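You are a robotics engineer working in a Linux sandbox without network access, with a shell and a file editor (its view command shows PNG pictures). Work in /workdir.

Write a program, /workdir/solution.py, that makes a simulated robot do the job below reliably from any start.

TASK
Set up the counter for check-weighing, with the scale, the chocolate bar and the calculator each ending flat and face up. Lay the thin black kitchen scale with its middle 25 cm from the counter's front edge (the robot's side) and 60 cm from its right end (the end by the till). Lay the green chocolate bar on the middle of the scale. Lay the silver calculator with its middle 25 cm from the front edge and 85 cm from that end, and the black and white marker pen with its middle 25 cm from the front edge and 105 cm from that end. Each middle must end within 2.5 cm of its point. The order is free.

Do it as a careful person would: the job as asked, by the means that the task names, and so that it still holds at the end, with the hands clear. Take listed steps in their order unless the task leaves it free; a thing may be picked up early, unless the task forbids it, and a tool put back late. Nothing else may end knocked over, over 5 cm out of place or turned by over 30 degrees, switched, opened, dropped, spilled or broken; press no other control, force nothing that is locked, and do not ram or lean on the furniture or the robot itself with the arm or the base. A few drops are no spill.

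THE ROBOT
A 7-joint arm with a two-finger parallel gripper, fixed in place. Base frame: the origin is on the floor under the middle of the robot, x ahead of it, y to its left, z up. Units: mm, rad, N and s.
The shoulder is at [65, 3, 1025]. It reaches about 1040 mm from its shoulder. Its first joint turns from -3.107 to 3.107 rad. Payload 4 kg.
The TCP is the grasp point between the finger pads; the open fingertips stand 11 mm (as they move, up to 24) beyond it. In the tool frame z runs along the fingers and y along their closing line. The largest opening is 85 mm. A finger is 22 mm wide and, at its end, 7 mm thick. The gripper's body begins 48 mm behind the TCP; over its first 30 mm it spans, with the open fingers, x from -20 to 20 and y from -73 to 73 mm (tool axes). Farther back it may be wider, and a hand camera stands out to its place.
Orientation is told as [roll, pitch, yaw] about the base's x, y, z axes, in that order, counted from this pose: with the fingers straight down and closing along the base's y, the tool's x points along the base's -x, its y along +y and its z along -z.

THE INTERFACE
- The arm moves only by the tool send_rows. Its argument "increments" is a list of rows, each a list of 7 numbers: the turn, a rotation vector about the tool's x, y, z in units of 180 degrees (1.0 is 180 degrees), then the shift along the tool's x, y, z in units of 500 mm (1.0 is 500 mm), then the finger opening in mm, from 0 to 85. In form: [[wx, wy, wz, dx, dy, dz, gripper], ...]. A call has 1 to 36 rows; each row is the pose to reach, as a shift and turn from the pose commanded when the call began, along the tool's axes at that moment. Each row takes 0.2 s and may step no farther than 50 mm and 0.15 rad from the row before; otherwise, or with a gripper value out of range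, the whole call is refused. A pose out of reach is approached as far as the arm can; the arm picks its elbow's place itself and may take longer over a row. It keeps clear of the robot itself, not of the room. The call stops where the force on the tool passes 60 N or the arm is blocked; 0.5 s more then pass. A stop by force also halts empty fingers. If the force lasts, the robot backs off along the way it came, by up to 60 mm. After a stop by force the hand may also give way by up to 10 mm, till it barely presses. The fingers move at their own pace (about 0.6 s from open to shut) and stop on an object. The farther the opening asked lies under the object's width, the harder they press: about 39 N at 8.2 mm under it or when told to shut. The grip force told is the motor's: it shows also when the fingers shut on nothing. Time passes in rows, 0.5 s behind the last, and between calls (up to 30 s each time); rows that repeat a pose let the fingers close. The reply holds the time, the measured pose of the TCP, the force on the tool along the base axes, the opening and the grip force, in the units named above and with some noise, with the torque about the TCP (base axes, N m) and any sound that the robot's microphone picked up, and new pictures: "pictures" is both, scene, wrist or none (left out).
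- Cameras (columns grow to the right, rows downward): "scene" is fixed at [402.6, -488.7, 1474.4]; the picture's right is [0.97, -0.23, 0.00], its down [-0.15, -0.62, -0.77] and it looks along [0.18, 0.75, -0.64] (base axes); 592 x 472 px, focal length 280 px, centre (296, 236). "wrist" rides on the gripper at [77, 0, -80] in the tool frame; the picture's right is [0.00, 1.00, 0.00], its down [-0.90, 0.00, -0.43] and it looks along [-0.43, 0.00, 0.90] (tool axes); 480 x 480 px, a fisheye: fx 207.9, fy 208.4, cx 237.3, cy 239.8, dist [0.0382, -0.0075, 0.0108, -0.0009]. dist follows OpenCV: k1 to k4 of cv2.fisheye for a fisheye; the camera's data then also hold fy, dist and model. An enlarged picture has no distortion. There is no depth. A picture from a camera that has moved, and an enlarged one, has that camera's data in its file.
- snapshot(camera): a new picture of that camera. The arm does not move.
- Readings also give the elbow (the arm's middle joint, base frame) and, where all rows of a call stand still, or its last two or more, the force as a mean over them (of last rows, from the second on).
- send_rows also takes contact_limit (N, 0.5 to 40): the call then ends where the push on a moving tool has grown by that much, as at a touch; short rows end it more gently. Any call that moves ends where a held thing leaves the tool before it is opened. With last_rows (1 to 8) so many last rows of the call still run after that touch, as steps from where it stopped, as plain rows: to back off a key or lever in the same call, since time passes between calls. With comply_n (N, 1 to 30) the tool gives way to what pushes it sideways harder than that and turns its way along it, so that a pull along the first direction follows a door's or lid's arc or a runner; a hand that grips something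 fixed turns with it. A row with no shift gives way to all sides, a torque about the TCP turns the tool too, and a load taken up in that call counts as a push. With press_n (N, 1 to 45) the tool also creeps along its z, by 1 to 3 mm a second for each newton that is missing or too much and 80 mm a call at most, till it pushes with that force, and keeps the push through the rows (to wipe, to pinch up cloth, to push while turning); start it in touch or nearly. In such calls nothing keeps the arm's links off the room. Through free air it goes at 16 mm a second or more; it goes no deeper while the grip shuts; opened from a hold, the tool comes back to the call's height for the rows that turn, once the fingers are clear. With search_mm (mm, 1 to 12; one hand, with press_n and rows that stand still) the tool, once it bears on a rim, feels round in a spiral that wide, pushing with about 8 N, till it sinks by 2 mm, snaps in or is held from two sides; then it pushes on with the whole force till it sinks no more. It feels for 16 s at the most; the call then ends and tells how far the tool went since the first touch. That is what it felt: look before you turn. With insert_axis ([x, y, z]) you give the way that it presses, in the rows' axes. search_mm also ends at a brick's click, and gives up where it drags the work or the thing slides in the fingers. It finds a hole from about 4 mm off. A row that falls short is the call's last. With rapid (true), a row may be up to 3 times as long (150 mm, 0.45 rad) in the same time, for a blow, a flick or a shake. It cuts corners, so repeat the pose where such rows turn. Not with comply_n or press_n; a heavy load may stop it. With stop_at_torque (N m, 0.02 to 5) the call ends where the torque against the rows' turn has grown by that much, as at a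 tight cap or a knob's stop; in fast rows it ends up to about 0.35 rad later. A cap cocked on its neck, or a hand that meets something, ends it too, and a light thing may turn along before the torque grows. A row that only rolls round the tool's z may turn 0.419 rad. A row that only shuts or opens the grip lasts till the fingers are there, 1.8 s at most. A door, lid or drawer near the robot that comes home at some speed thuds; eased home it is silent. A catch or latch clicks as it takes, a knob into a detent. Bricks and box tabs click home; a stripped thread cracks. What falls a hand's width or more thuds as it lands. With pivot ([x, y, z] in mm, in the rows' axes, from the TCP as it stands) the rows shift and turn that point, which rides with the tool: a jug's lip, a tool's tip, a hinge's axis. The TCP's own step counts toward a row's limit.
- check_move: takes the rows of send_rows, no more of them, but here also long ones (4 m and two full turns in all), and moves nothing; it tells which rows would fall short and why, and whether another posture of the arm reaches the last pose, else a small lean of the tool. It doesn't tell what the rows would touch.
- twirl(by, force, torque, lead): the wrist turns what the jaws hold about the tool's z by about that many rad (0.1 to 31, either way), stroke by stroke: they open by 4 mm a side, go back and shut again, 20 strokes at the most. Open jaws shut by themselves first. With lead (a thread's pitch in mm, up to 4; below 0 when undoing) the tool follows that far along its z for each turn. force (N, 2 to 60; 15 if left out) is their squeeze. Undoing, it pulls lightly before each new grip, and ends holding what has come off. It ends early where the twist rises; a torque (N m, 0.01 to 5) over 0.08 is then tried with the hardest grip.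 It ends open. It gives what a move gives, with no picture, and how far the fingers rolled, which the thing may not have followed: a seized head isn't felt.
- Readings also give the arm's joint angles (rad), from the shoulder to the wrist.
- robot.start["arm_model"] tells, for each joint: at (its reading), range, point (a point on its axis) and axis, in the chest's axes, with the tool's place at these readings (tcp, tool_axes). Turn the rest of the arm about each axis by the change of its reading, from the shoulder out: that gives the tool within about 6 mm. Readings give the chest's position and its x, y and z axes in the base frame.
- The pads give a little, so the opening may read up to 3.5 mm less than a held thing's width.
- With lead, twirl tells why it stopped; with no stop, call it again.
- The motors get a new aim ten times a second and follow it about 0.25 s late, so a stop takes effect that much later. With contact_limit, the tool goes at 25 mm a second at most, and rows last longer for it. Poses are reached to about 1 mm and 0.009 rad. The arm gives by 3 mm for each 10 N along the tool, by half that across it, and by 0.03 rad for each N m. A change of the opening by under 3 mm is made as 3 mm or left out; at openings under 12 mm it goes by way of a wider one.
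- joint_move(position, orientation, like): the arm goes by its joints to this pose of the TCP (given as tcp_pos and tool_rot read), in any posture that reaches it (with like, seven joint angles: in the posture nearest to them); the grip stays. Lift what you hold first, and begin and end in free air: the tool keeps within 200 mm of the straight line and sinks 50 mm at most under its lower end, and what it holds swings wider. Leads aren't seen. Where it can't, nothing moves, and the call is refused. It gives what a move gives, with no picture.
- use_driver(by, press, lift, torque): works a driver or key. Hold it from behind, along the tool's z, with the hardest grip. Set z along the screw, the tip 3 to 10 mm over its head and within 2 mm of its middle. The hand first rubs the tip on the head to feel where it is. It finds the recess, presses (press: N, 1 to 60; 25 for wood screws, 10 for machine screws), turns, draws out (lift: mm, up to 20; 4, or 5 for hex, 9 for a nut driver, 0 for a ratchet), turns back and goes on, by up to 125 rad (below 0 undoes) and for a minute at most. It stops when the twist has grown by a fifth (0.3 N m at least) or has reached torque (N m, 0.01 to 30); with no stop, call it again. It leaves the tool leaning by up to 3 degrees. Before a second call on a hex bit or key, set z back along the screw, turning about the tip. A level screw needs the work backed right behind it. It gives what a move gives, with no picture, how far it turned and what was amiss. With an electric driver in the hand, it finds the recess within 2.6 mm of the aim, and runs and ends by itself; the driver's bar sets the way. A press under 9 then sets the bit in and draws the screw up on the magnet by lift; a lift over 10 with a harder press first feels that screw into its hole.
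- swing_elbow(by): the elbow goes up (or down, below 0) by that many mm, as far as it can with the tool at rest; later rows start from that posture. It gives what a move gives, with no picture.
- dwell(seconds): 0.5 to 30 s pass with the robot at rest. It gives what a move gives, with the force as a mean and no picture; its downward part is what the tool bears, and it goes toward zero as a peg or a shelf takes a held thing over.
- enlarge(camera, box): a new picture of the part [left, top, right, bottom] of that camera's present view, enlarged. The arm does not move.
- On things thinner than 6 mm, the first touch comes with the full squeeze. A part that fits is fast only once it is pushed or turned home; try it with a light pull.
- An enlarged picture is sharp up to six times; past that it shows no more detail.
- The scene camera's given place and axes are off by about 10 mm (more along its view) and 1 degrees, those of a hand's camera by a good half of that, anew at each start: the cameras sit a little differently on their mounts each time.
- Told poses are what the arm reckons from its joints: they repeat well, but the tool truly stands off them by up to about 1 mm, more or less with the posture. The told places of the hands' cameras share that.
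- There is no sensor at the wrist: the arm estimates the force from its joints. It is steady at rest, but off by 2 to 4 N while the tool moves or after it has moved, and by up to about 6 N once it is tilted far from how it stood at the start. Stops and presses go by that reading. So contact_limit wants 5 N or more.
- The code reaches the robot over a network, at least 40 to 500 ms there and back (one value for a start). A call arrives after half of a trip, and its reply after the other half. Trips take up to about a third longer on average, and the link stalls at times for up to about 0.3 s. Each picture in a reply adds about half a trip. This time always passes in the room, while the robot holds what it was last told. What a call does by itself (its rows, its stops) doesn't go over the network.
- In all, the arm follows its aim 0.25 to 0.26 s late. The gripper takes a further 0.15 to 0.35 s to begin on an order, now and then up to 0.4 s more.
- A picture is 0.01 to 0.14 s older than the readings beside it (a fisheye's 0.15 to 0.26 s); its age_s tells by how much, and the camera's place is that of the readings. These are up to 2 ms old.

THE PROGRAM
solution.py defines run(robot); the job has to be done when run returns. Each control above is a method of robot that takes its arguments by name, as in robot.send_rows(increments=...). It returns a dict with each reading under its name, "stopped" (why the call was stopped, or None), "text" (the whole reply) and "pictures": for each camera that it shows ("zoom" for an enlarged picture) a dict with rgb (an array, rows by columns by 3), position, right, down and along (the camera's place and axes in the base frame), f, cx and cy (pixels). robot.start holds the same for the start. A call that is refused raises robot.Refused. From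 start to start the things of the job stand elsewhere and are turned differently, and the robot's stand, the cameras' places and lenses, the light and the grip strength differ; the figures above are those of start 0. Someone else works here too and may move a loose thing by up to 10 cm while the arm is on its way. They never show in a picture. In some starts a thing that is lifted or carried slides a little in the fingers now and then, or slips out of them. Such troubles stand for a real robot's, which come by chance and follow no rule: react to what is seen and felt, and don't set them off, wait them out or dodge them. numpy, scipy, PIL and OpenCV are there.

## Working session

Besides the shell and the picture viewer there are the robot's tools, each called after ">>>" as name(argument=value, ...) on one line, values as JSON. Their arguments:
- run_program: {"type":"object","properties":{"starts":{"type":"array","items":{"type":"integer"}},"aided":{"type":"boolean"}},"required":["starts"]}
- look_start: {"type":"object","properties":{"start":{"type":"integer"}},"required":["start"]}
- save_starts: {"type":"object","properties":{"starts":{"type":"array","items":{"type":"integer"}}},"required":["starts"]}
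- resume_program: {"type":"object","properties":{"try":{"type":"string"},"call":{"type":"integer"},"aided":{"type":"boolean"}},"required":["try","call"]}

Start 0 reads:
t: 0.0
tcp_pos: [365.9, 89.2, 1213.3]
tool_rot: [0.002, -0.002, 0.0]
ft_force: [0.0, 0.0, 0.0]
torque: [0.0, 0.0, 0.0]
grip_width: 85.1
gripper_force: 0.1
joint angles: [2.131, -0.332, 1.349, 1.318, 0.34, 1.88, 2.454]
elbow: [139.1, -106.0, 1425.1]
chest position: [0.0, -0.0, 1024.8]
chest axes: [[1.0, 0.0004, 0.0], [-0.0004, 1.0, 0.0], [0.0, 0.0, 1.0]]
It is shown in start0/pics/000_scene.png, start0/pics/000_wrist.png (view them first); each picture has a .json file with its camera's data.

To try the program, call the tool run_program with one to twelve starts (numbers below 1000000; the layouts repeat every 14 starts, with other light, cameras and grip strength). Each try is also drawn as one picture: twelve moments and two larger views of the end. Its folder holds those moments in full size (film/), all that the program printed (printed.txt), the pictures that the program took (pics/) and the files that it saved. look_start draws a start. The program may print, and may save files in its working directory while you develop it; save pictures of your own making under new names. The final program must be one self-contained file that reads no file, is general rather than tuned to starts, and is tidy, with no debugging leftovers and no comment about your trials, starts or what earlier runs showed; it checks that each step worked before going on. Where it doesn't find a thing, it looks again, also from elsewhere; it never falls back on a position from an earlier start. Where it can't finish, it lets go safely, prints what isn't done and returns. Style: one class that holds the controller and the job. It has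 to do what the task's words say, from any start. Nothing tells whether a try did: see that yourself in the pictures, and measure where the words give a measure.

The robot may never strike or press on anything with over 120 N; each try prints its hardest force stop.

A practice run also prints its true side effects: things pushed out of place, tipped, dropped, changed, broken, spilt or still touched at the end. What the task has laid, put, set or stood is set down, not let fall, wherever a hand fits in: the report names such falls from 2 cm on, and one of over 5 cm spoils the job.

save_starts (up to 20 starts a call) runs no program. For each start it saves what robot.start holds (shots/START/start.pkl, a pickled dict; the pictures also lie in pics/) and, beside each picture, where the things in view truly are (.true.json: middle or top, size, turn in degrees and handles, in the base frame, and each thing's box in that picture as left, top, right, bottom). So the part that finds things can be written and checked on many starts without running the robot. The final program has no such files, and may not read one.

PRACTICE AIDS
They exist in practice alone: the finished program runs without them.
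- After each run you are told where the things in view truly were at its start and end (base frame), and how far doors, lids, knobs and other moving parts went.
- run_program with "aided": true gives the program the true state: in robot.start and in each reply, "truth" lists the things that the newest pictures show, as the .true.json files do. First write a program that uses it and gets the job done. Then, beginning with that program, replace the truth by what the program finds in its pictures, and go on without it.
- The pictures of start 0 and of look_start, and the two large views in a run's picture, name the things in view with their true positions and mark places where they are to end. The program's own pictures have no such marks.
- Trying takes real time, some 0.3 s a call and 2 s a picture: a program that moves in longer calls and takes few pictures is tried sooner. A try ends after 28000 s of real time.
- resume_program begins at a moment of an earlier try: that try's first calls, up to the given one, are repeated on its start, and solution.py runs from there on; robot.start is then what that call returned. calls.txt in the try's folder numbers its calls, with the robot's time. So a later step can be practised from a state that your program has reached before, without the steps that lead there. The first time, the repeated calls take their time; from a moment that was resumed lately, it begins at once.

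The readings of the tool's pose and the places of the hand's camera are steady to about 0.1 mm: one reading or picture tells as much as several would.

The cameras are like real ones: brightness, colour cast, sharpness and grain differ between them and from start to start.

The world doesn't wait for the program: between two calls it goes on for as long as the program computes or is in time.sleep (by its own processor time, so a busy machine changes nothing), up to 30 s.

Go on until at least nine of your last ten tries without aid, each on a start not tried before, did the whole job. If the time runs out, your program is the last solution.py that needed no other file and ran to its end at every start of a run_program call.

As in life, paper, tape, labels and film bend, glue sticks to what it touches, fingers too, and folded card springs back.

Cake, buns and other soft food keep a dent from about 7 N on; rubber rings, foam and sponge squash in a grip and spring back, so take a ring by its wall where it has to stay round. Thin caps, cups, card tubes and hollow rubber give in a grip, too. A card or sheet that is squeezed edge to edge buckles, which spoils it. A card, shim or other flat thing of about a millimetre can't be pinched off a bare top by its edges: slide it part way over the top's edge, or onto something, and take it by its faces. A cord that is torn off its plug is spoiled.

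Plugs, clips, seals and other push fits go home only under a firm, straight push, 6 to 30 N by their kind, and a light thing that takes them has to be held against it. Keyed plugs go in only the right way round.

```bash
cd /workdir; ls -laR . | head -50; cat start0/pics/*.json
```

```text
.:
total 16
drwxr-xr-x  4 agent agent 4096 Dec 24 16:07 .
drwxr-xr-x 22 root  root  4096 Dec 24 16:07 ..
drwxr-xr-x  2 agent agent 4096 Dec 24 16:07 pics
drwxr-xr-x  3 agent agent 4096 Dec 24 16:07 start0

./pics:
total 8
drwxr-xr-x 2 agent agent 4096 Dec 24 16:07 .
drwxr-xr-x 4 agent agent 4096 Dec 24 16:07 ..

./start0:
total 12
drwxr-xr-x 3 agent agent 4096 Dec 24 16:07 .
drwxr-xr-x 4 agent agent 4096 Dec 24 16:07 ..
drwxr-xr-x 2 agent agent 4096 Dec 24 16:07 pics

./start0/pics:
total 684
drwxr-xr-x 2 agent agent   4096 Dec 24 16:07 .
drwxr-xr-x 3 agent agent   4096 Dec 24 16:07 ..
-rw-r--r-- 1 agent agent    197 Jan  1  1970 000_scene.json
-rw-r--r-- 1 agent agent 362080 Jan  1  1970 000_scene.png
-rw-r--r-- 1 agent agent    271 Jan  1  1970 000_wrist.json
-rw-r--r-- 1 agent agent 317216 Jan  1  1970 000_wrist.png
{"position": [402.6, -488.7, 1474.4], "right": [0.9729, -0.2313, 0.0], "down": [-0.1475, -0.6204, -0.7703], "along": [0.1781, 0.7494, -0.6377], "f": 279.9, "cx": 296.0, "cy": 236.0, "age_s": 0.102}{"position": [287.7, 88.5, 1293.7], "right": [-0.0004, 1.0, -0.0005], "down": [0.9022, 0.0006, 0.4313], "along": [0.4313, -0.0003, -0.9022], "f": 207.9, "cx": 237.3, "cy": 239.8, "fy": 208.4, "dist": [0.0382, -0.0075, 0.0108, -0.0009], "model": "fisheye", "age_s": 0.177}
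```

View /workdir/start0/pics/000_scene.png

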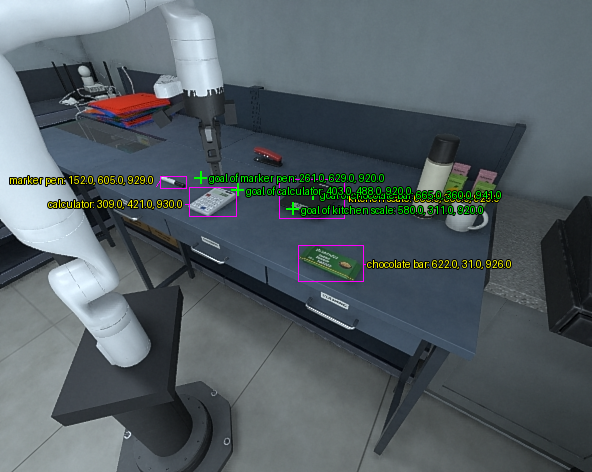

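View /workdir/start0/pics/000_wrist.png

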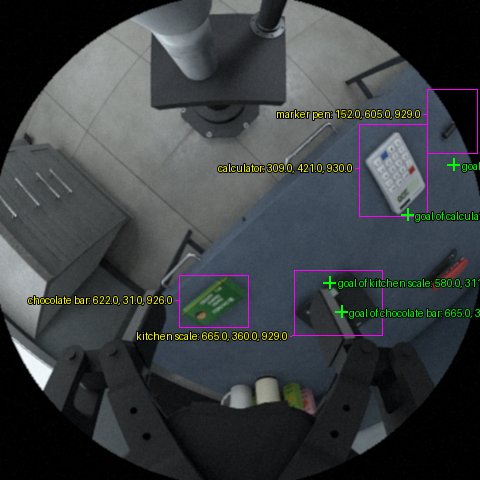

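>>> save_starts(starts=[0,1,2,3,4,5,6,7,8,9,10,11,12,13])

```text
shots/0: start.pkl, pics/000_scene.true.json, pics/000_wrist.true.json
shots/1: start.pkl, pics/000_scene.true.json, pics/000_wrist.true.json
shots/2: start.pkl, pics/000_scene.true.json, pics/000_wrist.true.json
shots/3: start.pkl, pics/000_scene.true.json, pics/000_wrist.true.json
shots/4: start.pkl, pics/000_scene.true.json, pics/000_wrist.true.json
shots/5: start.pkl, pics/000_scene.true.json, pics/000_wrist.true.json
shots/6: start.pkl, pics/000_scene.true.json, pics/000_wrist.true.json
shots/7: start.pkl, pics/000_scene.true.json, pics/000_wrist.true.json
shots/8: start.pkl, pics/000_scene.true.json, pics/000_wrist.true.json
shots/9: start.pkl, pics/000_scene.true.json, pics/000_wrist.true.json
shots/10: start.pkl, pics/000_scene.true.json, pics/000_wrist.true.json
shots/11: start.pkl, pics/000_scene.true.json, pics/000_wrist.true.json
shots/12: start.pkl, pics/000_scene.true.json, pics/000_wrist.true.json
shots/13: start.pkl, pics/000_scene.true.json, pics/000_wrist.true.json
```

```bash
cd /workdir; ls -R shots | head -40; python3 -c "
import cv2, numpy, scipy, PIL, sys; print(cv2.__version__, numpy.__version__, scipy.__version__, PIL.__version__, sys.version)"; nproc; free -g; pip list 2>/dev/null
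```

```text
shots:
0
1
10
11
12
13
2
3
4
5
6
7
8
9

shots/0:
pics
start.pkl

shots/0/pics:
000_scene.json
000_scene.png
000_scene.true.json
000_wrist.json
000_wrist.png
000_wrist.true.json

shots/1:
pics
start.pkl

shots/1/pics:
000_scene.json
000_scene.png
000_scene.true.json
000_wrist.json
000_wrist.png
000_wrist.true.json

4.12.0 2.3.5 1.16.1 12.3.0 3.13.15 (main, Aug  5 2026, 12:25:43) [GCC 15.3.0]
2
               total        used        free      shared  buff/cache   available
Mem:               3           0           3           0           0           3
Swap:              0           0           0
```

```bash
cd /workdir; cat shots/0/pics/*.true.json; echo; python3 -c "
import pickle
d=pickle.load(open('shots/0/start.pkl','rb'))
for k,v in d.items():
    if k=='pictures':
        for c,p in v.items(): print(c,{a:(b.shape if a=='rgb' else b) for a,b in p.items()})
    else: print(k,':',v)
"
python3 -c "
from PIL import Image
for n,ss in enumerate([range(0,6),range(6,12),range(12,14)]):
    W=Image.new('RGB',(592*3,472*2))
    for i,s in enumerate(ss):
        W.paste(Image.open(f'shots/{s}/pics/000_scene.png'),(592*(i%3),472*(i//3)))
    W.save(f'pics/m_scene{n}.png')
"
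```

```text
{"time_s": 0.0, "things": [{"name": "kitchen scale", "centre": [665.0, 360.0, 929.0], "size": [170.0, 220.0, 18.0], "yaw": -45.0, "tilt": 0, "foot_top_z": [920.0, 938.0], "box": [279, 179, 344, 218]}, {"name": "packing counter", "top": [576.0, 541.0, 920.0], "size": [1510.0, 800.0], "yaw": -45.0}, {"name": "chocolate bar", "centre": [622.0, 31.0, 926.0], "size": [165.0, 76.0, 13.0], "yaw": -45.0, "tilt": 0, "foot_top_z": [920.0, 933.0], "box": [298, 245, 363, 281]}, {"name": "calculator", "centre": [309.0, 421.0, 930.0], "size": [100.0, 145.0, 20.0], "yaw": -45.0, "tilt": 0, "foot_top_z": [920.0, 940.0], "box": [189, 187, 236, 216]}, {"name": "marker pen", "centre": [152.0, 605.0, 929.0], "size": [135.0, 20.0, 18.0], "yaw": -45.0, "tilt": 0, "foot_top_z": [920.0, 938.0], "box": [160, 176, 186, 188]}]}{"time_s": 0.0, "things": [{"name": "kitchen scale", "centre": [665.0, 360.0, 929.0], "size": [170.0, 220.0, 18.0], "yaw": -45.0, "tilt": 0, "foot_top_z": [920.0, 938.0], "box": [294, 270, 382, 335]}, {"name": "packing counter", "top": [576.0, 541.0, 920.0], "size": [1510.0, 800.0], "yaw": -45.0}, {"name": "chocolate bar", "centre": [622.0, 31.0, 926.0], "size": [165.0, 76.0, 13.0], "yaw": -45.0, "tilt": 0, "foot_top_z": [920.0, 933.0], "box": [179, 275, 248, 327]}, {"name": "calculator", "centre": [309.0, 421.0, 930.0], "size": [100.0, 145.0, 20.0], "yaw": -45.0, "tilt": 0, "foot_top_z": [920.0, 940.0], "box": [359, 124, 427, 216]}, {"name": "marker pen", "centre": [152.0, 605.0, 929.0], "size": [135.0, 20.0, 18.0], "yaw": -45.0, "tilt": 0, "foot_top_z": [920.0, 938.0], "box": [427, 89, 477, 153]}]}
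stopped : None
text : t: 0.0
tcp_pos: [365.9, 89.2, 1213.3]
tool_rot: [0.002, -0.002, 0.0]
ft_force: [0.0, 0.0, 0.0]
torque: [0.0, 0.0, 0.0]
grip_width: 85.1
gripper_force: 0.1
joint angles: [2.131, -0.332, 1.349, 1.318, 0.34, 1.88, 2.454]
elbow: [139.1, -106.0, 1425.1]
chest position: [0.0, -0.0, 1024.8]
chest axes: [[1.0, 0.0004, 0.0], [-0.0004, 1.0, 0.0], [0.0, 0.0, 1.0]]
t : 0.0
tcp_pos : [365.9, 89.2, 1213.3]
tool_rot : [0.002, -0.002, 0.0]
ft_force : [0.0, 0.0, 0.0]
torque : [0.0, 0.0, 0.0]
grip_width : 85.1
gripper_force : 0.1
joint angles : [2.131, -0.332, 1.349, 1.318, 0.34, 1.88, 2.454]
elbow : [139.1, -106.0, 1425.1]
chest position : [0.0, -0.0, 1024.8]
chest axes : [[1.0, 0.0004, 0.0], [-0.0004, 1.0, 0.0], [0.0, 0.0, 1.0]]
scene {'position': array([ 402.6, -488.7, 1474.4]), 'right': array([ 0.9729, -0.2313,  0.    ]), 'down': array([-0.1475, -0.6204, -0.7703]), 'along': array([ 0.1781,  0.7494, -0.6377]), 'f': 279.9, 'cx': 296.0, 'cy': 236.0, 'age_s': 0.102, 'rgb': (472, 592, 3)}
wrist {'position': array([ 287.7,   88.5, 1293.7]), 'right': array([-4.e-04,  1.e+00, -5.e-04]), 'down': array([9.022e-01, 6.000e-04, 4.313e-01]), 'along': array([ 4.313e-01, -3.000e-04, -9.022e-01]), 'f': 207.9, 'cx': 237.3, 'cy': 239.8, 'fy': 208.4, 'dist': array([ 0.0382, -0.0075,  0.0108, -0.0009]), 'model': 'fisheye', 'age_s': 0.177, 'rgb': (480, 480, 3)}
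arm_model : {'at': [2.13157, -0.33231, 1.34862, 1.31755, 0.34121, 1.88007, 2.45376], 'range': [[-3.05433, 3.05433], [-2.19911, 2.19911], [-3.05433, 3.05433], [0.03491, 2.53073], [-3.05433, 3.05433], [-2.04204, 2.04204], [-3.05433, 3.05433]], 'point': [[60.0, 0.0, -128.4], [64.5, 2.9, 0.0], [106.5, -51.9, 198.9], [138.6, -105.8, 399.8], [287.7, 24.3, 465.7], [365.6, 88.4, 498.1], [365.8, 88.7, 330.7]], 'axis': [[0.0, 0.0, 1.0], [-0.8469, -0.5318, 0.0], [-0.1735, 0.2763, -0.9453], [-0.677, 0.6636, 0.3183], [-0.7359, -0.6038, -0.3065], [-0.6343, 0.7731, -0.0002], [-0.0019, -0.0012, 1.0]], 'slides': [False, False, False, False, False, False, False], 'tcp': [366.0, 88.9, 188.6], 'tool_axes': [[-1.0, 0.0008, -0.0019], [0.0008, 1.0, 0.0012], [0.0019, 0.0012, -1.0]]}
```

View /workdir/pics/m_scene0.png

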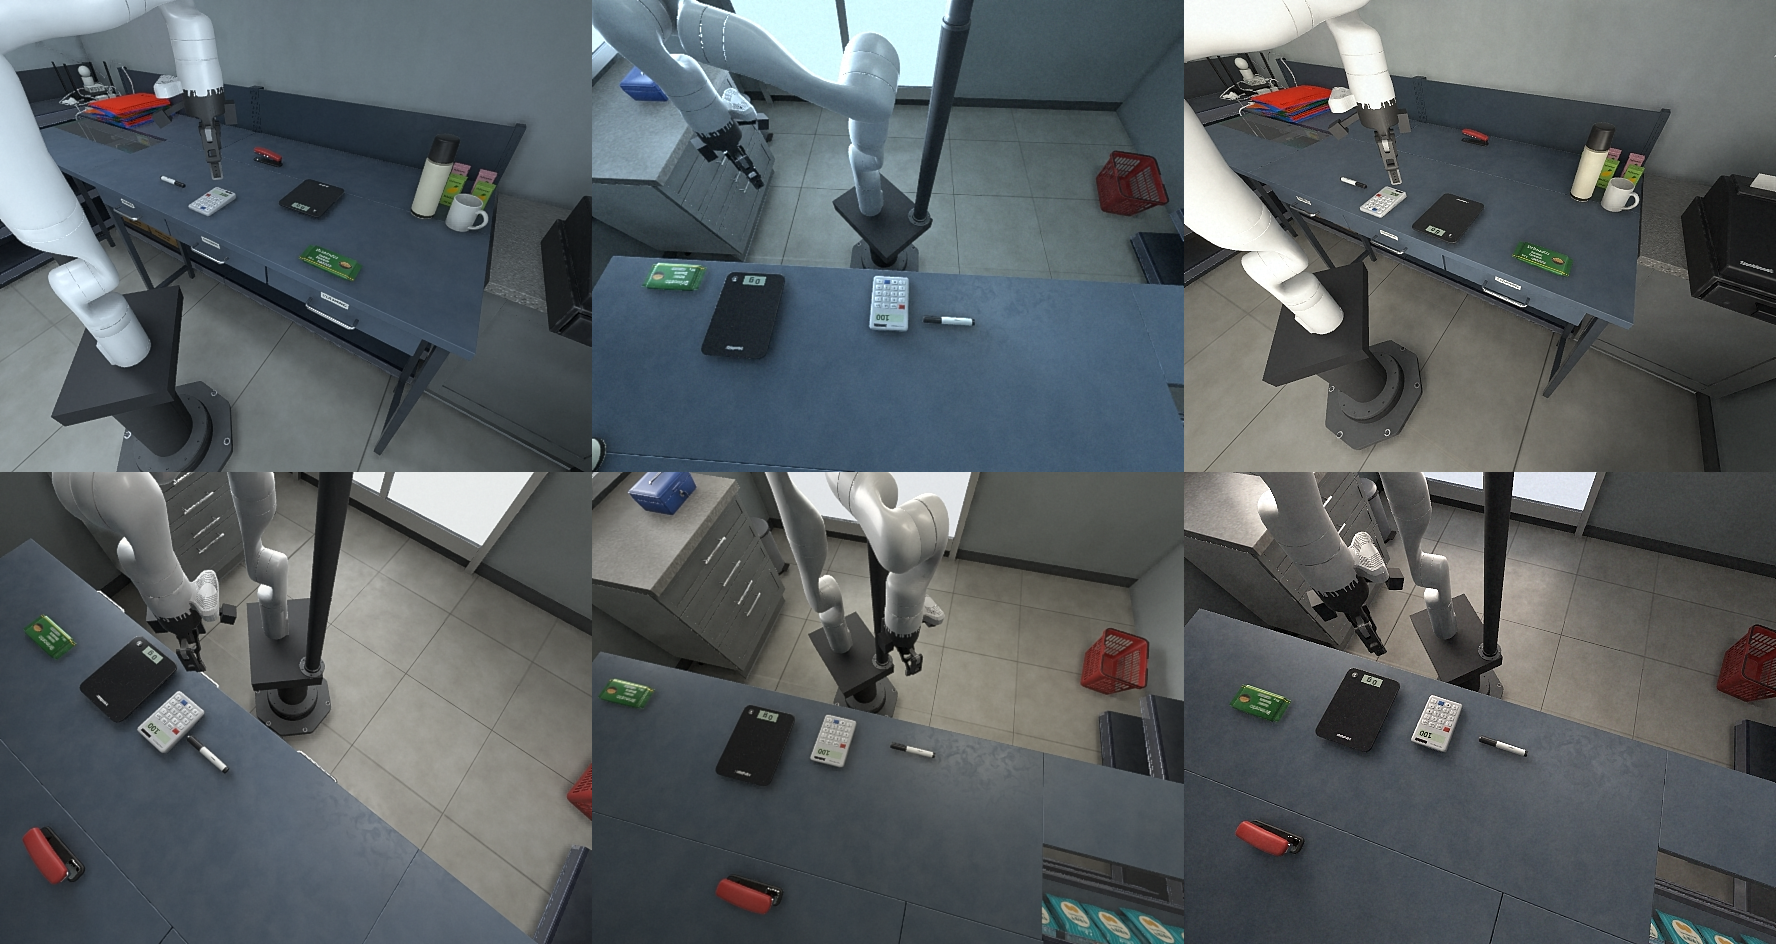

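View /workdir/pics/m_scene1.png

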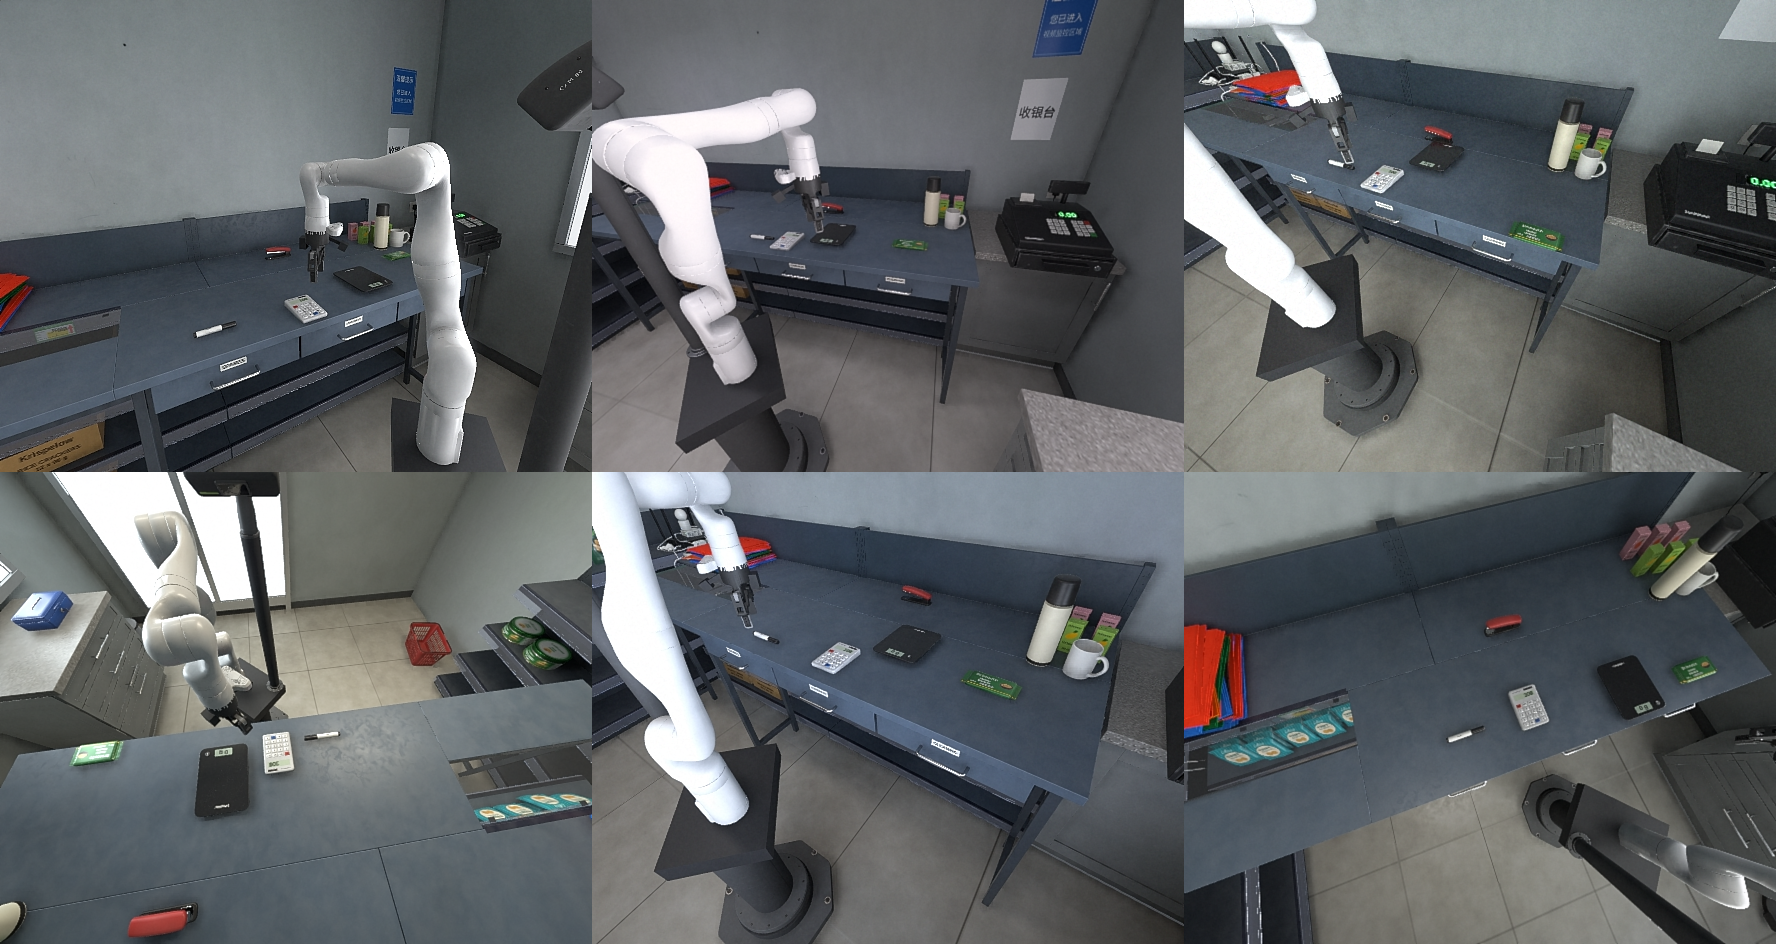

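```bash
cd /workdir; cat > tab.py <<'E'
import json,pickle,numpy as np,sys,glob
for s in sorted(int(x.split('/')[1]) for x in glob.glob('shots/*')):
    T={}
    for c in('scene','wrist'):
        for t in json.load(open(f'shots/{s}/pics/000_{c}.true.json'))['things']: T[t['name']]=t
    d=pickle.load(open(f'shots/{s}/start.pkl','rb'))
    C=T['packing counter']; a=np.radians(C['yaw']); u=np.array([np.cos(a),np.sin(a)]); v=np.array([-np.sin(a),np.cos(a)])
    O=np.array(C['top'][:2])+u*C['size'][0]/2-v*C['size'][1]/2
    def cf(p): p=np.array(p[:2])-O; return np.round([-p@u,p@v])
    print(s,C['top'],C['size'],C['yaw'],'corner',O.round(),'shoulder',cf([65,3]),'tcp',d['tcp_pos'],d['tool_rot'],cf(d['tcp_pos']),'chest',d['chest position'],'cam',d['pictures']['scene']['position'],cf(d['pictures']['scene']['position']),d['pictures']['scene']['f'])
    print('     ',d['joint angles'], d['arm_model']['point'][1])
    for n,t in T.items():
        if n!='packing counter': print('     ',n,cf(t['centre']),t['size'],round(t['yaw']-C['yaw'],1),t['foot_top_z'])
E
python3 tab.py
python3 -c "
from PIL import Image
W=Image.new('RGB',(480*4,480*3))
for s in range(1,13):
    W.paste(Image.open(f'shots/{s}/pics/000_wrist.png'),(480*((s-1)%4),480*((s-1)//4)))
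W.save(f'pics/m_wrist.png')
"
```

```text
0 [576.0, 541.0, 920.0] [1510.0, 800.0] -45.0 corner [ 827. -276.] shoulder [ 736. -342.] tcp [365.9, 89.2, 1213.3] [0.002, -0.002, 0.0] [584. -68.] chest [0.0, -0.0, 1024.8] cam [ 402.6 -488.7 1474.4] [ 150. -451.] 279.9
      [2.131, -0.332, 1.349, 1.318, 0.34, 1.88, 2.454] [64.5, 2.9, 0.0]
      kitchen scale [564. 335.] [170.0, 220.0, 18.0] 0.0 [920.0, 938.0]
      chocolate bar [362.  72.] [165.0, 76.0, 13.0] 0.0 [920.0, 933.0]
      calculator [859. 126.] [100.0, 145.0, 20.0] 0.0 [920.0, 940.0]
      marker pen [1100.  145.] [135.0, 20.0, 18.0] 0.0 [920.0, 938.0]
1 [576.0, 541.0, 920.0] [1510.0, 800.0] -45.0 corner [ 827. -276.] shoulder [ 736. -342.] tcp [375.0, -31.6, 1166.7] [-0.002, 0.0, 0.002] [ 492. -147.] chest [-0.0, 0.0, 1024.7] cam [ 395.5  495.  1625.4] [850. 240.] 259.3
      [-2.115, -0.496, -1.22, 1.44, -0.483, 1.85, -2.346] [55.4, 2.8, 0.0]
      kitchen scale [457. 134.] [170.0, 220.0, 18.0] 0.0 [920.0, 938.0]
      chocolate bar [215.  46.] [165.0, 76.0, 13.0] 0.0 [920.0, 933.0]
      calculator [842.  87.] [100.0, 145.0, 20.0] 0.0 [920.0, 940.0]
      marker pen [999. 124.] [135.0, 20.0, 18.0] 0.0 [920.0, 938.0]Traceback (most recent call last):
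  File "/workdir/tab.py", line 13, in <module>
    if n!='packing counter': print('     ',n,cf(t['centre']),t['size'],round(t['yaw']-C['yaw'],1),t['foot_top_z'])
                                                             ~^^^^^^^^
KeyError: 'size'
```

View /workdir/pics/m_wrist.png

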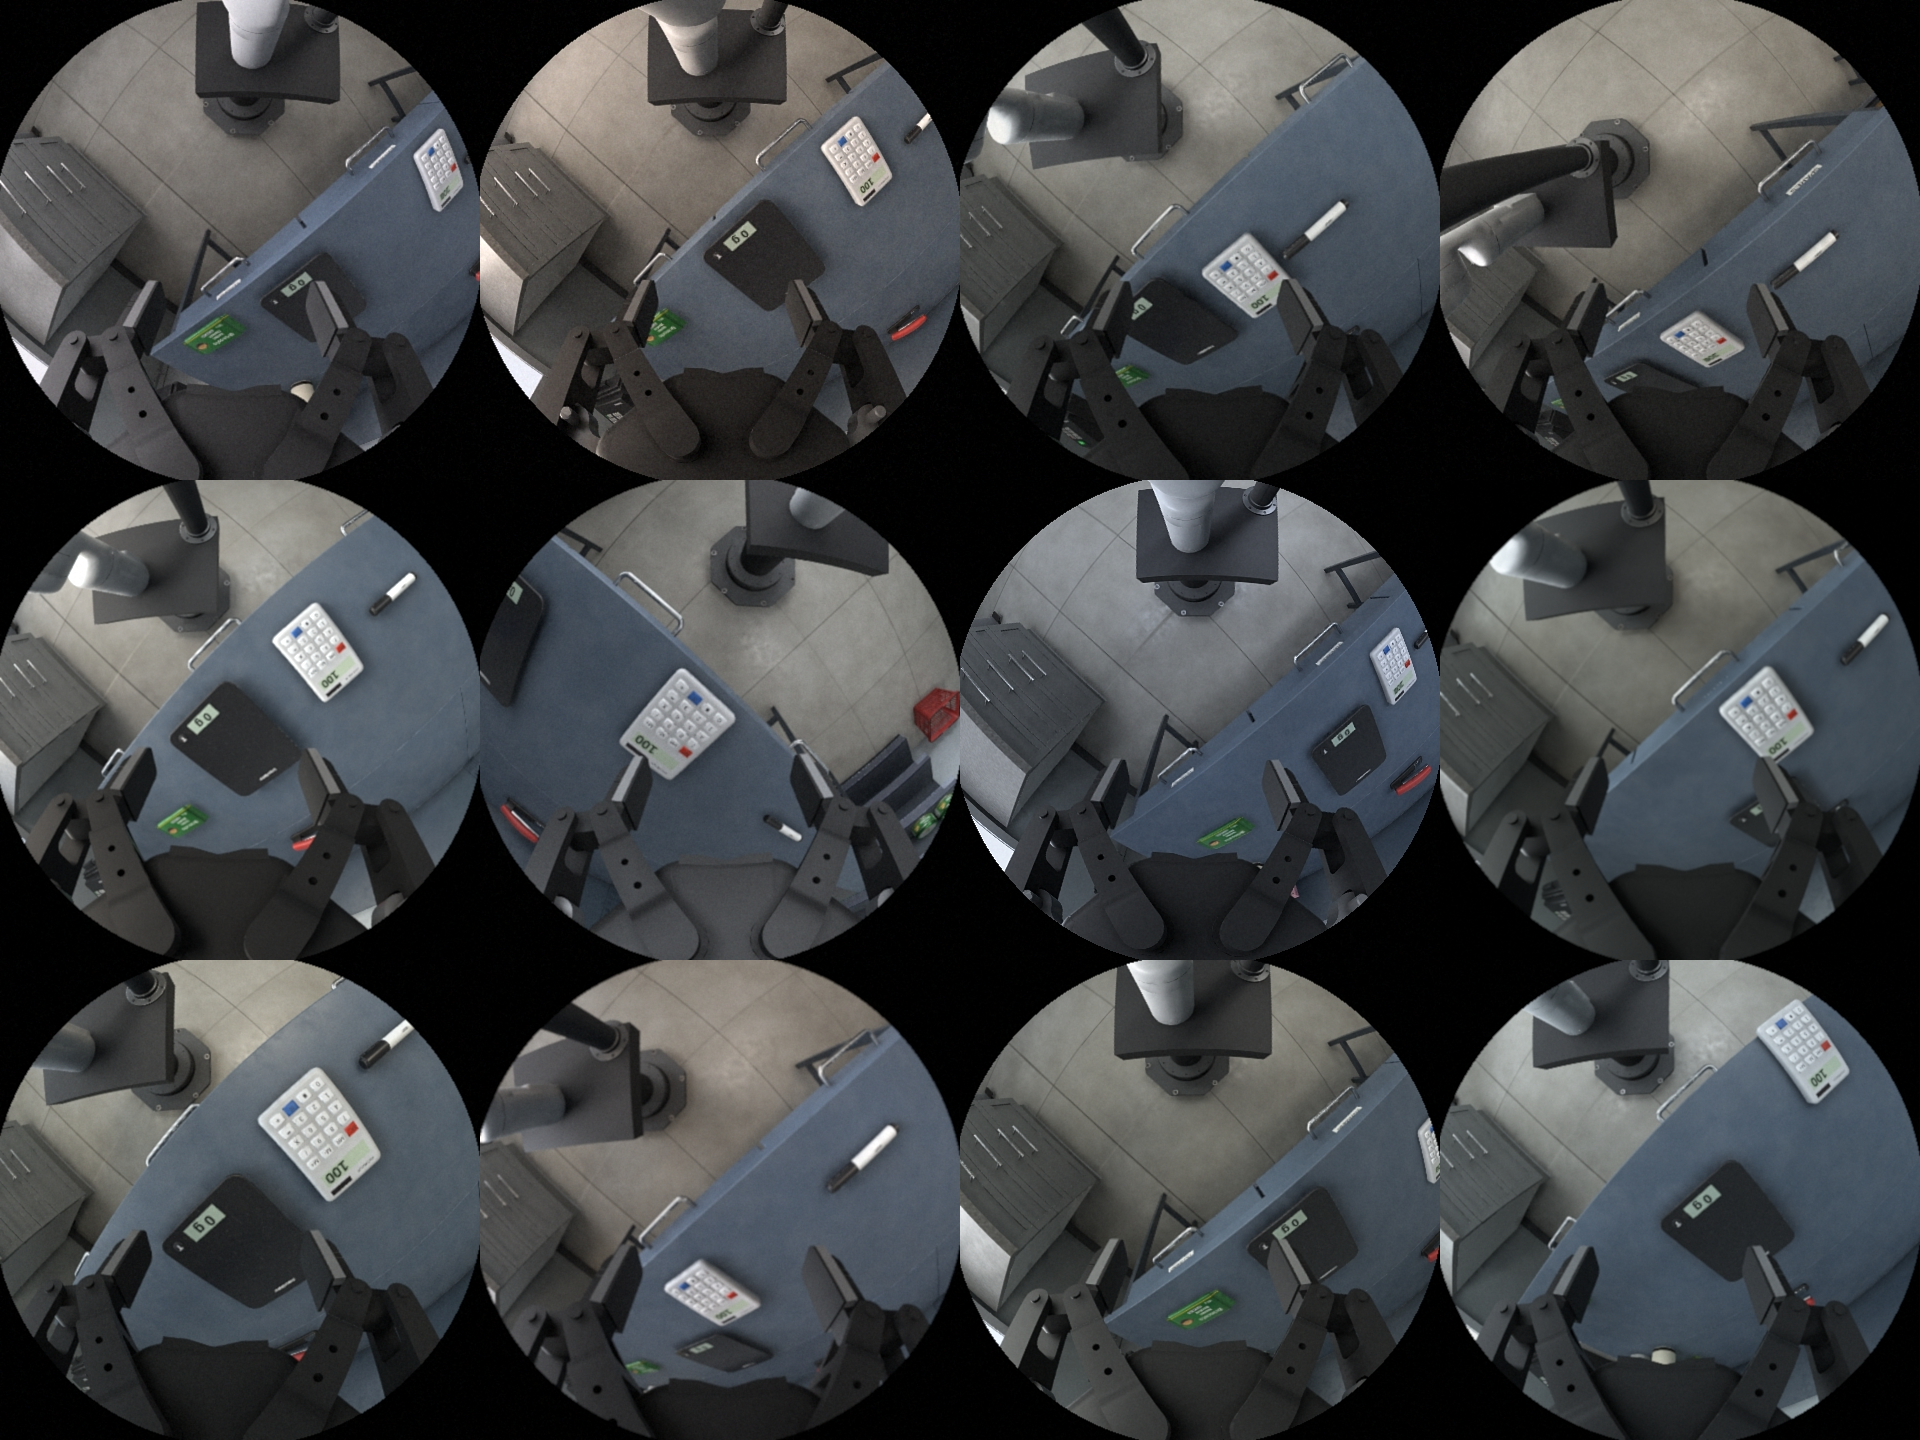

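```bash
cd /workdir; sed -i "s/if n!='packing counter': print/if 'size' not in t: print('     ',t)\n        elif n!='packing counter': print/" tab.py; python3 tab.py
```

```text
0 [576.0, 541.0, 920.0] [1510.0, 800.0] -45.0 corner [ 827. -276.] shoulder [ 736. -342.] tcp [365.9, 89.2, 1213.3] [0.002, -0.002, 0.0] [584. -68.] chest [0.0, -0.0, 1024.8] cam [ 402.6 -488.7 1474.4] [ 150. -451.] 279.9
      [2.131, -0.332, 1.349, 1.318, 0.34, 1.88, 2.454] [64.5, 2.9, 0.0]
      kitchen scale [564. 335.] [170.0, 220.0, 18.0] 0.0 [920.0, 938.0]
      chocolate bar [362.  72.] [165.0, 76.0, 13.0] 0.0 [920.0, 933.0]
      calculator [859. 126.] [100.0, 145.0, 20.0] 0.0 [920.0, 940.0]
      marker pen [1100.  145.] [135.0, 20.0, 18.0] 0.0 [920.0, 938.0]
1 [576.0, 541.0, 920.0] [1510.0, 800.0] -45.0 corner [ 827. -276.] shoulder [ 736. -342.] tcp [375.0, -31.6, 1166.7] [-0.002, 0.0, 0.002] [ 492. -147.] chest [-0.0, 0.0, 1024.7] cam [ 395.5  495.  1625.4] [850. 240.] 259.3
      [-2.115, -0.496, -1.22, 1.44, -0.483, 1.85, -2.346] [55.4, 2.8, 0.0]
      kitchen scale [457. 134.] [170.0, 220.0, 18.0] 0.0 [920.0, 938.0]
      chocolate bar [215.  46.] [165.0, 76.0, 13.0] 0.0 [920.0, 933.0]
      calculator [842.  87.] [100.0, 145.0, 20.0] 0.0 [920.0, 940.0]
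      marker pen [999. 124.] [135.0, 20.0, 18.0] 0.0 [920.0, 938.0]
      {'name': 'kitchen scale tare button', 'centre': [577.0, 43.0, 939.0], 'handles': [[577.0, 43.0, 941.0]], 'moves': 'slides', 'axis': [0.0, 0.0, -1.0], 'now': -0.0, 'shut_open': [0.0, 2.0], 'box': [271, 297, 279, 304]}
2 [576.0, 470.0, 920.0] [1510.0, 800.0] -45.0 corner [ 827. -347.] shoulder [ 786. -292.] tcp [372.9, 49.2, 1187.1] [-0.002, 0.0, 0.002] [601. -41.] chest [-0.0, 0.0, 1024.7] cam [ 403.4 -490.  1468.2] [ 198. -401.] 244.6
      [2.044, -0.445, 1.237, 1.419, 0.438, 1.852, 2.433] [64.8, 2.4, 0.0]
      kitchen scale [576. 121.] [170.0, 220.0, 18.0] 0.0 [920.0, 938.0]
      chocolate bar [241.  88.] [165.0, 76.0, 13.0] 0.0 [920.0, 933.0]
      calculator [841.  89.] [100.0, 145.0, 20.0] 0.0 [920.0, 940.0]
      marker pen [1038.  128.] [135.0, 20.0, 18.0] 0.0 [920.0, 938.0]
      {'name': 'kitchen scale tare button', 'centre': [483.0, 46.0, 939.0], 'handles': [[483.0, 46.0, 941.0]], 'moves': 'slides', 'axis': [0.0, 0.0, -1.0], 'now': -0.0, 'shut_open': [0.0, 2.0], 'box': [234, 251, 243, 260]}
      {'name': 'stationery drawer', 'centre': [358.0, 267.0, 828.0], 'handles': [[267.0, 175.0, 828.0]], 'moves': 'slides', 'axis': [-0.71, -0.71, 0.0], 'now': 0.0, 'shut_open': [0.0, 250.0], 'box': [236, 73, 395, 221]}
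3 [611.0, 506.0, 920.0] [1510.0, 800.0] -45.0 corner [ 862. -311.] shoulder [ 785. -342.] tcp [221.5, 303.8, 1123.5] [0.0, 0.0, 0.002] [887. -18.] chest [-0.1, 0.1, 1024.5] cam [  49.5  644.8 1624.9] [1250.  101.] 285.8
      [1.077, 0.072, 0.0, 1.536, 0.0, 1.534, 2.065] [64.7, -2.5, 0.0]
      kitchen scale [674. 122.] [170.0, 220.0, 18.0] 0.0 [920.0, 938.0]
      chocolate bar [382. 183.] [165.0, 76.0, 13.0] 0.0 [920.0, 933.0]
      calculator [855. 136.] [100.0, 145.0, 20.0] 0.0 [920.0, 940.0]
      marker pen [988. 138.] [135.0, 20.0, 18.0] 0.0 [920.0, 938.0]
      {'name': 'kitchen scale tare button', 'centre': [450.0, 152.0, 939.0], 'handles': [[450.0, 152.0, 941.0]], 'moves': 'slides', 'axis': [0.0, 0.0, -1.0], 'now': -0.0, 'shut_open': [0.0, 2.0]}
      {'name': 'stationery drawer', 'centre': [394.0, 302.0, 828.0], 'handles': [[302.0, 210.0, 828.0]], 'moves': 'slides', 'axis': [-0.71, -0.71, 0.0], 'now': 0.0, 'shut_open': [0.0, 250.0], 'box': [160, 157, 289, 282]}
4 [576.0, 541.0, 920.0] [1510.0, 800.0] -45.0 corner [ 827. -276.] shoulder [ 736. -342.] tcp [8.4, 376.1, 1095.5] [-0.002, 0.0, 0.002] [1040. -118.] chest [-0.0, -0.0, 1024.8] cam [ 217.4  645.8 1629.8] [1083.  221.] 230.3
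      [1.703, 0.161, 0.0, 1.522, 0.0, 1.461, 1.44] [65.3, 0.7, 0.0]
      kitchen scale [673. 167.] [170.0, 220.0, 18.0] 0.0 [920.0, 938.0]
      chocolate bar [185. 113.] [165.0, 76.0, 13.0] 0.0 [920.0, 933.0]
      calculator [894. 103.] [100.0, 145.0, 20.0] 0.0 [920.0, 940.0]
      marker pen [1130.   77.] [135.0, 20.0, 18.0] 0.0 [920.0, 938.0]
      {'name': 'spares drawer', 'centre': [37.0, 659.0, 828.0], 'handles': [[-55.0, 567.0, 828.0]], 'moves': 'slides', 'axis': [-0.71, -0.71, 0.0], 'now': 0.0, 'shut_open': [0.0, 250.0], 'box': [259, 68, 458, 263]}
      {'name': 'stationery drawer', 'centre': [358.0, 337.0, 828.0], 'handles': [[266.0, 245.0, 828.0]], 'moves': 'slides', 'axis': [-0.71, -0.71, 0.0], 'now': 0.0, 'shut_open': [0.0, 250.0], 'box': [150, 247, 269, 349]}
5 [541.0, 506.0, 920.0] [1510.0, 800.0] -45.0 corner [ 792. -311.] shoulder [ 736. -292.] tcp [272.1, 259.6, 1184.0] [0.0, 0.0, 0.002] [771.  36.] chest [-0.0, 0.2, 1024.9] cam [ 217.7  645.6 1629.8] [1082.  270.] 259.2
      [0.908, 0.058, 0.03, 1.358, -0.002, 1.726, 2.264] [64.2, -3.3, 0.0]
      kitchen scale [672. 145.] [170.0, 220.0, 18.0] 0.0 [920.0, 938.0]
      chocolate bar [387. 220.] [165.0, 76.0, 13.0] 0.0 [920.0, 933.0]
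      calculator [900. 115.] [100.0, 145.0, 20.0] 0.0 [920.0, 940.0]
      marker pen [1092.  121.] [135.0, 20.0, 18.0] 0.0 [920.0, 938.0]
      {'name': 'kitchen scale tare button', 'centre': [397.0, 168.0, 939.0], 'handles': [[397.0, 168.0, 941.0]], 'moves': 'slides', 'axis': [0.0, 0.0, -1.0], 'now': -0.0, 'shut_open': [0.0, 2.0], 'box': [179, 254, 189, 263]}
      {'name': 'stationery drawer', 'centre': [323.0, 302.0, 828.0], 'handles': [[231.0, 210.0, 828.0]], 'moves': 'slides', 'axis': [-0.71, -0.71, 0.0], 'now': 0.0, 'shut_open': [0.0, 250.0], 'box': [188, 137, 242, 193]}
6 [576.0, -612.0, 920.0] [1510.0, 800.0] -135.0 corner [-241. -863.] shoulder [ 829. -396.] tcp [414.8, -199.2, 1095.8] [-0.002, 0.002, 0.0] [933.  -6.] chest [-0.0, -0.1, 1024.7] cam [ 224.2  636.2 1479.8] [1389. -731.] 288.1
      [-0.03, 0.244, 0.641, 1.457, -0.143, 1.489, -2.473] [59.8, -5.4, 0.0]
      kitchen scale [592. 167.] [170.0, 220.0, 18.0] 0.0 [920.0, 938.0]
      chocolate bar [225. 309.] [165.0, 76.0, 13.0] 0.0 [920.0, 933.0]
      calculator [930.  78.] [100.0, 145.0, 20.0] 0.0 [920.0, 940.0]
      marker pen [1244.  108.] [135.0, 20.0, 18.0] 0.0 [920.0, 938.0]
      {'name': 'stationery drawer', 'centre': [373.0, -394.0, 828.0], 'handles': [[281.0, -302.0, 828.0]], 'moves': 'slides', 'axis': [-0.71, 0.71, 0.0], 'now': 0.0, 'shut_open': [0.0, 250.0], 'box': [57, 43, 255, 219]}
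      {'name': 'spares drawer', 'centre': [694.0, -72.0, 828.0], 'handles': [[602.0, 20.0, 828.0]], 'moves': 'slides', 'axis': [-0.71, 0.71, 0.0], 'now': 0.0, 'shut_open': [0.0, 250.0], 'box': [257, 215, 351, 300]}
      {'name': 'kitchen scale tare button', 'centre': [196.0, -541.0, 939.0], 'handles': [[196.0, -541.0, 941.0]], 'moves': 'slides', 'axis': [0.0, 0.0, -1.0], 'now': -0.0, 'shut_open': [0.0, 2.0], 'box': [14, 87, 19, 96]}
7 [611.0, 577.0, 920.0] [1510.0, 800.0] -45.0 corner [ 862. -240.] shoulder [ 735. -392.] tcp [375.1, 18.2, 1176.5] [-0.003, 0.003, -0.002] [ 527. -162.] chest [0.1, -0.0, 1024.8] cam [ 226.8 -638.5 1477.1] [ 167. -731.] 225.2
      [1.925, -0.438, 1.243, 1.457, 0.428, 1.817, 2.534] [65.0, 1.9, 0.0]
      kitchen scale [672. 218.] [170.0, 220.0, 18.0] 0.0 [920.0, 938.0]
      chocolate bar [278. 199.] [165.0, 76.0, 13.0] 0.0 [920.0, 933.0]
      calculator [865. 104.] [100.0, 145.0, 20.0] 0.0 [920.0, 940.0]
      marker pen [1018.  109.] [135.0, 20.0, 18.0] 0.0 [920.0, 938.0]
      {'name': 'kitchen scale tare button', 'centre': [519.0, 290.0, 939.0], 'handles': [[519.0, 290.0, 941.0]], 'moves': 'slides', 'axis': [0.0, 0.0, -1.0], 'now': -0.0, 'shut_open': [0.0, 2.0], 'box': [360, 267, 368, 275]}
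8 [611.0, 577.0, 920.0] [1510.0, 800.0] -45.0 corner [ 862. -240.] shoulder [ 735. -392.] tcp [287.8, 242.3, 1123.8] [0.0, 0.0, 0.002] [747. -65.] chest [0.1, -0.1, 1024.8] cam [ 403.9 -490.5 1467.9] [ 147. -501.] 238.2
      [0.808, 0.044, -0.003, 1.566, 0.0, 1.534, 2.332] [63.9, -3.7, 0.0]
      kitchen scale [698. 317.] [170.0, 220.0, 18.0] 0.0 [920.0, 938.0]
      chocolate bar [180.  26.] [165.0, 76.0, 13.0] 0.0 [920.0, 933.0]
      calculator [807.  79.] [100.0, 145.0, 20.0] 0.0 [920.0, 940.0]
      marker pen [1031.   90.] [135.0, 20.0, 18.0] 0.0 [920.0, 938.0]
      {'name': 'stationery drawer', 'centre': [394.0, 373.0, 828.0], 'handles': [[302.0, 281.0, 828.0]], 'moves': 'slides', 'axis': [-0.71, -0.71, 0.0], 'now': 0.0, 'shut_open': [0.0, 250.0], 'box': [194, 119, 370, 281]}
      {'name': 'kitchen scale tare button', 'centre': [571.0, 378.0, 939.0], 'handles': [[571.0, 378.0, 941.0]], 'moves': 'slides', 'axis': [0.0, 0.0, -1.0], 'now': -0.0, 'shut_open': [0.0, 2.0], 'box': [299, 336, 308, 343]}
9 [576.0, 541.0, 920.0] [1510.0, 800.0] -45.0 corner [ 827. -276.] shoulder [ 736. -342.] tcp [296.4, 351.4, 1096.0] [0.0, 0.0, -0.002] [819.  68.] chest [0.1, -0.0, 1024.9] cam [ 394.   645.6 1625.9] [958. 345.] 202.3
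      [1.033, 0.264, 0.08, 1.389, -0.021, 1.491, 2.185] [64.6, -2.8, 0.0]
      kitchen scale [737. 183.] [170.0, 220.0, 18.0] 0.0 [920.0, 938.0]
      chocolate bar [281.  30.] [165.0, 76.0, 13.0] 0.0 [920.0, 933.0]
      calculator [928. 123.] [100.0, 145.0, 20.0] 0.0 [920.0, 940.0]
      marker pen [1097.   85.] [135.0, 20.0, 18.0] 0.0 [920.0, 938.0]
      {'name': 'kitchen scale tare button', 'centre': [413.0, 276.0, 939.0], 'handles': [[413.0, 276.0, 941.0]], 'moves': 'slides', 'axis': [0.0, 0.0, -1.0], 'now': -0.0, 'shut_open': [0.0, 2.0], 'box': [173, 281, 186, 292]}
      {'name': 'stationery drawer', 'centre': [359.0, 337.0, 828.0], 'handles': [[267.0, 245.0, 828.0]], 'moves': 'slides', 'axis': [-0.71, -0.71, 0.0], 'now': 0.0, 'shut_open': [0.0, 250.0], 'box': [146, 142, 201, 206]}
10 [611.0, 577.0, 920.0] [1510.0, 800.0] -45.0 corner [ 862. -240.] shoulder [ 735. -392.] tcp [171.4, 395.4, 1096.5] [0.0, -0.002, 0.002] [937. -39.] chest [-0.1, 0.1, 1025.0] cam [ 402.3 -489.1 1473.9] [ 149. -501.] 298.5
      [1.292, 0.234, -0.002, 1.426, 0.002, 1.48, 1.85] [65.2, -1.5, 0.0]
      kitchen scale [611. 318.] [170.0, 220.0, 18.0] 0.0 [920.0, 938.0]
      chocolate bar [285. 249.] [165.0, 76.0, 13.0] 0.0 [920.0, 933.0]
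      calculator [771. 115.] [100.0, 145.0, 20.0] 0.0 [920.0, 940.0]
      marker pen [1089.   79.] [135.0, 20.0, 18.0] 0.0 [920.0, 938.0]
      {'name': 'stationery drawer', 'centre': [394.0, 373.0, 828.0], 'handles': [[302.0, 281.0, 828.0]], 'moves': 'slides', 'axis': [-0.71, -0.71, 0.0], 'now': 0.0, 'shut_open': [0.0, 250.0], 'box': [159, 185, 282, 303]}
      {'name': 'spares drawer', 'centre': [72.0, 694.0, 828.0], 'handles': [[-20.0, 602.0, 828.0]], 'moves': 'slides', 'axis': [-0.71, -0.71, 0.0], 'now': 0.0, 'shut_open': [0.0, 250.0], 'box': [263, -3, 486, 210]}
11 [576.0, 612.0, 920.0] [1510.0, 800.0] -45.0 corner [ 827. -205.] shoulder [ 686. -392.] tcp [372.4, 53.6, 1128.0] [0.0, 0.0, 0.002] [ 504. -139.] chest [-0.1, -0.1, 1024.9] cam [  53.7  651.8 1624.5] [1152.   59.] 198.4
      [1.95, -0.398, 1.292, 1.618, 0.382, 1.634, 2.487] [65.0, 2.0, 0.0]
      kitchen scale [544. 124.] [170.0, 220.0, 18.0] 0.0 [920.0, 938.0]
      chocolate bar [269. 104.] [165.0, 76.0, 13.0] 0.0 [920.0, 933.0]
      calculator [923. 174.] [100.0, 145.0, 20.0] 0.0 [920.0, 940.0]
      marker pen [1162.  154.] [135.0, 20.0, 18.0] 0.0 [920.0, 938.0]
      {'name': 'kitchen scale tare button', 'centre': [508.0, 167.0, 939.0], 'handles': [[508.0, 167.0, 941.0]], 'moves': 'slides', 'axis': [0.0, 0.0, -1.0], 'now': -0.0, 'shut_open': [0.0, 2.0], 'box': [299, 281, 309, 291]}
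      {'name': 'cleaning drawer', 'centre': [680.0, 87.0, 828.0], 'handles': [[588.0, -5.0, 828.0]], 'moves': 'slides', 'axis': [-0.71, -0.71, 0.0], 'now': 0.0, 'shut_open': [0.0, 250.0], 'box': [161, 225, 303, 344]}
12 [576.0, 541.0, 920.0] [1510.0, 800.0] -45.0 corner [ 827. -276.] shoulder [ 736. -342.] tcp [378.7, 229.3, 1158.7] [0.0, 0.0, 0.002] [674.  40.] chest [-0.0, -0.1, 1024.6] cam [ 395.4  497.2 1629.9] [852. 241.] 215.7
      [0.541, 0.194, -0.103, 1.281, 0.019, 1.667, 2.503] [62.8, -4.6, 0.0]
      kitchen scale [659. 205.] [170.0, 220.0, 18.0] 0.0 [920.0, 938.0]
      chocolate bar [201. 103.] [165.0, 76.0, 13.0] 0.0 [920.0, 933.0]
      calculator [949.  54.] [100.0, 145.0, 20.0] 0.0 [920.0, 940.0]
      marker pen [1173.   73.] [135.0, 20.0, 18.0] 0.0 [920.0, 938.0]
      {'name': 'kitchen scale tare button', 'centre': [484.0, 236.0, 939.0], 'handles': [[484.0, 236.0, 941.0]], 'moves': 'slides', 'axis': [0.0, 0.0, -1.0], 'now': -0.0, 'shut_open': [0.0, 2.0], 'box': [232, 258, 243, 268]}
      {'name': 'stationery drawer', 'centre': [358.0, 337.0, 828.0], 'handles': [[266.0, 245.0, 828.0]], 'moves': 'slides', 'axis': [-0.71, -0.71, 0.0], 'now': 0.0, 'shut_open': [0.0, 250.0], 'box': [216, 103, 282, 165]}
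13 [576.0, 541.0, 920.0] [1510.0, 800.0] -45.0 corner [ 827. -276.] shoulder [ 736. -342.] tcp [128.5, 353.8, 1189.5] [0.002, 0.0, 0.002] [939. -49.] chest [0.0, 0.0, 1024.9] cam [ 395.7  645.8 1625.1] [957. 347.] 233.0
      [1.405, 0.119, 0.035, 1.271, -0.003, 1.751, 1.772] [65.3, -0.9, 0.0]
      kitchen scale [713. 250.] [170.0, 220.0, 18.0] 0.0 [920.0, 938.0]
      chocolate bar [266. 153.] [165.0, 76.0, 13.0] 0.0 [920.0, 933.0]
      calculator [914. 160.] [100.0, 145.0, 20.0] 0.0 [920.0, 940.0]
      marker pen [1096.  144.] [135.0, 20.0, 18.0] 0.0 [920.0, 938.0]
      {'name': 'stationery drawer', 'centre': [358.0, 337.0, 828.0], 'handles': [[266.0, 245.0, 828.0]], 'moves': 'slides', 'axis': [-0.71, -0.71, 0.0], 'now': 0.0, 'shut_open': [0.0, 250.0], 'box': [157, 180, 271, 291]}
```

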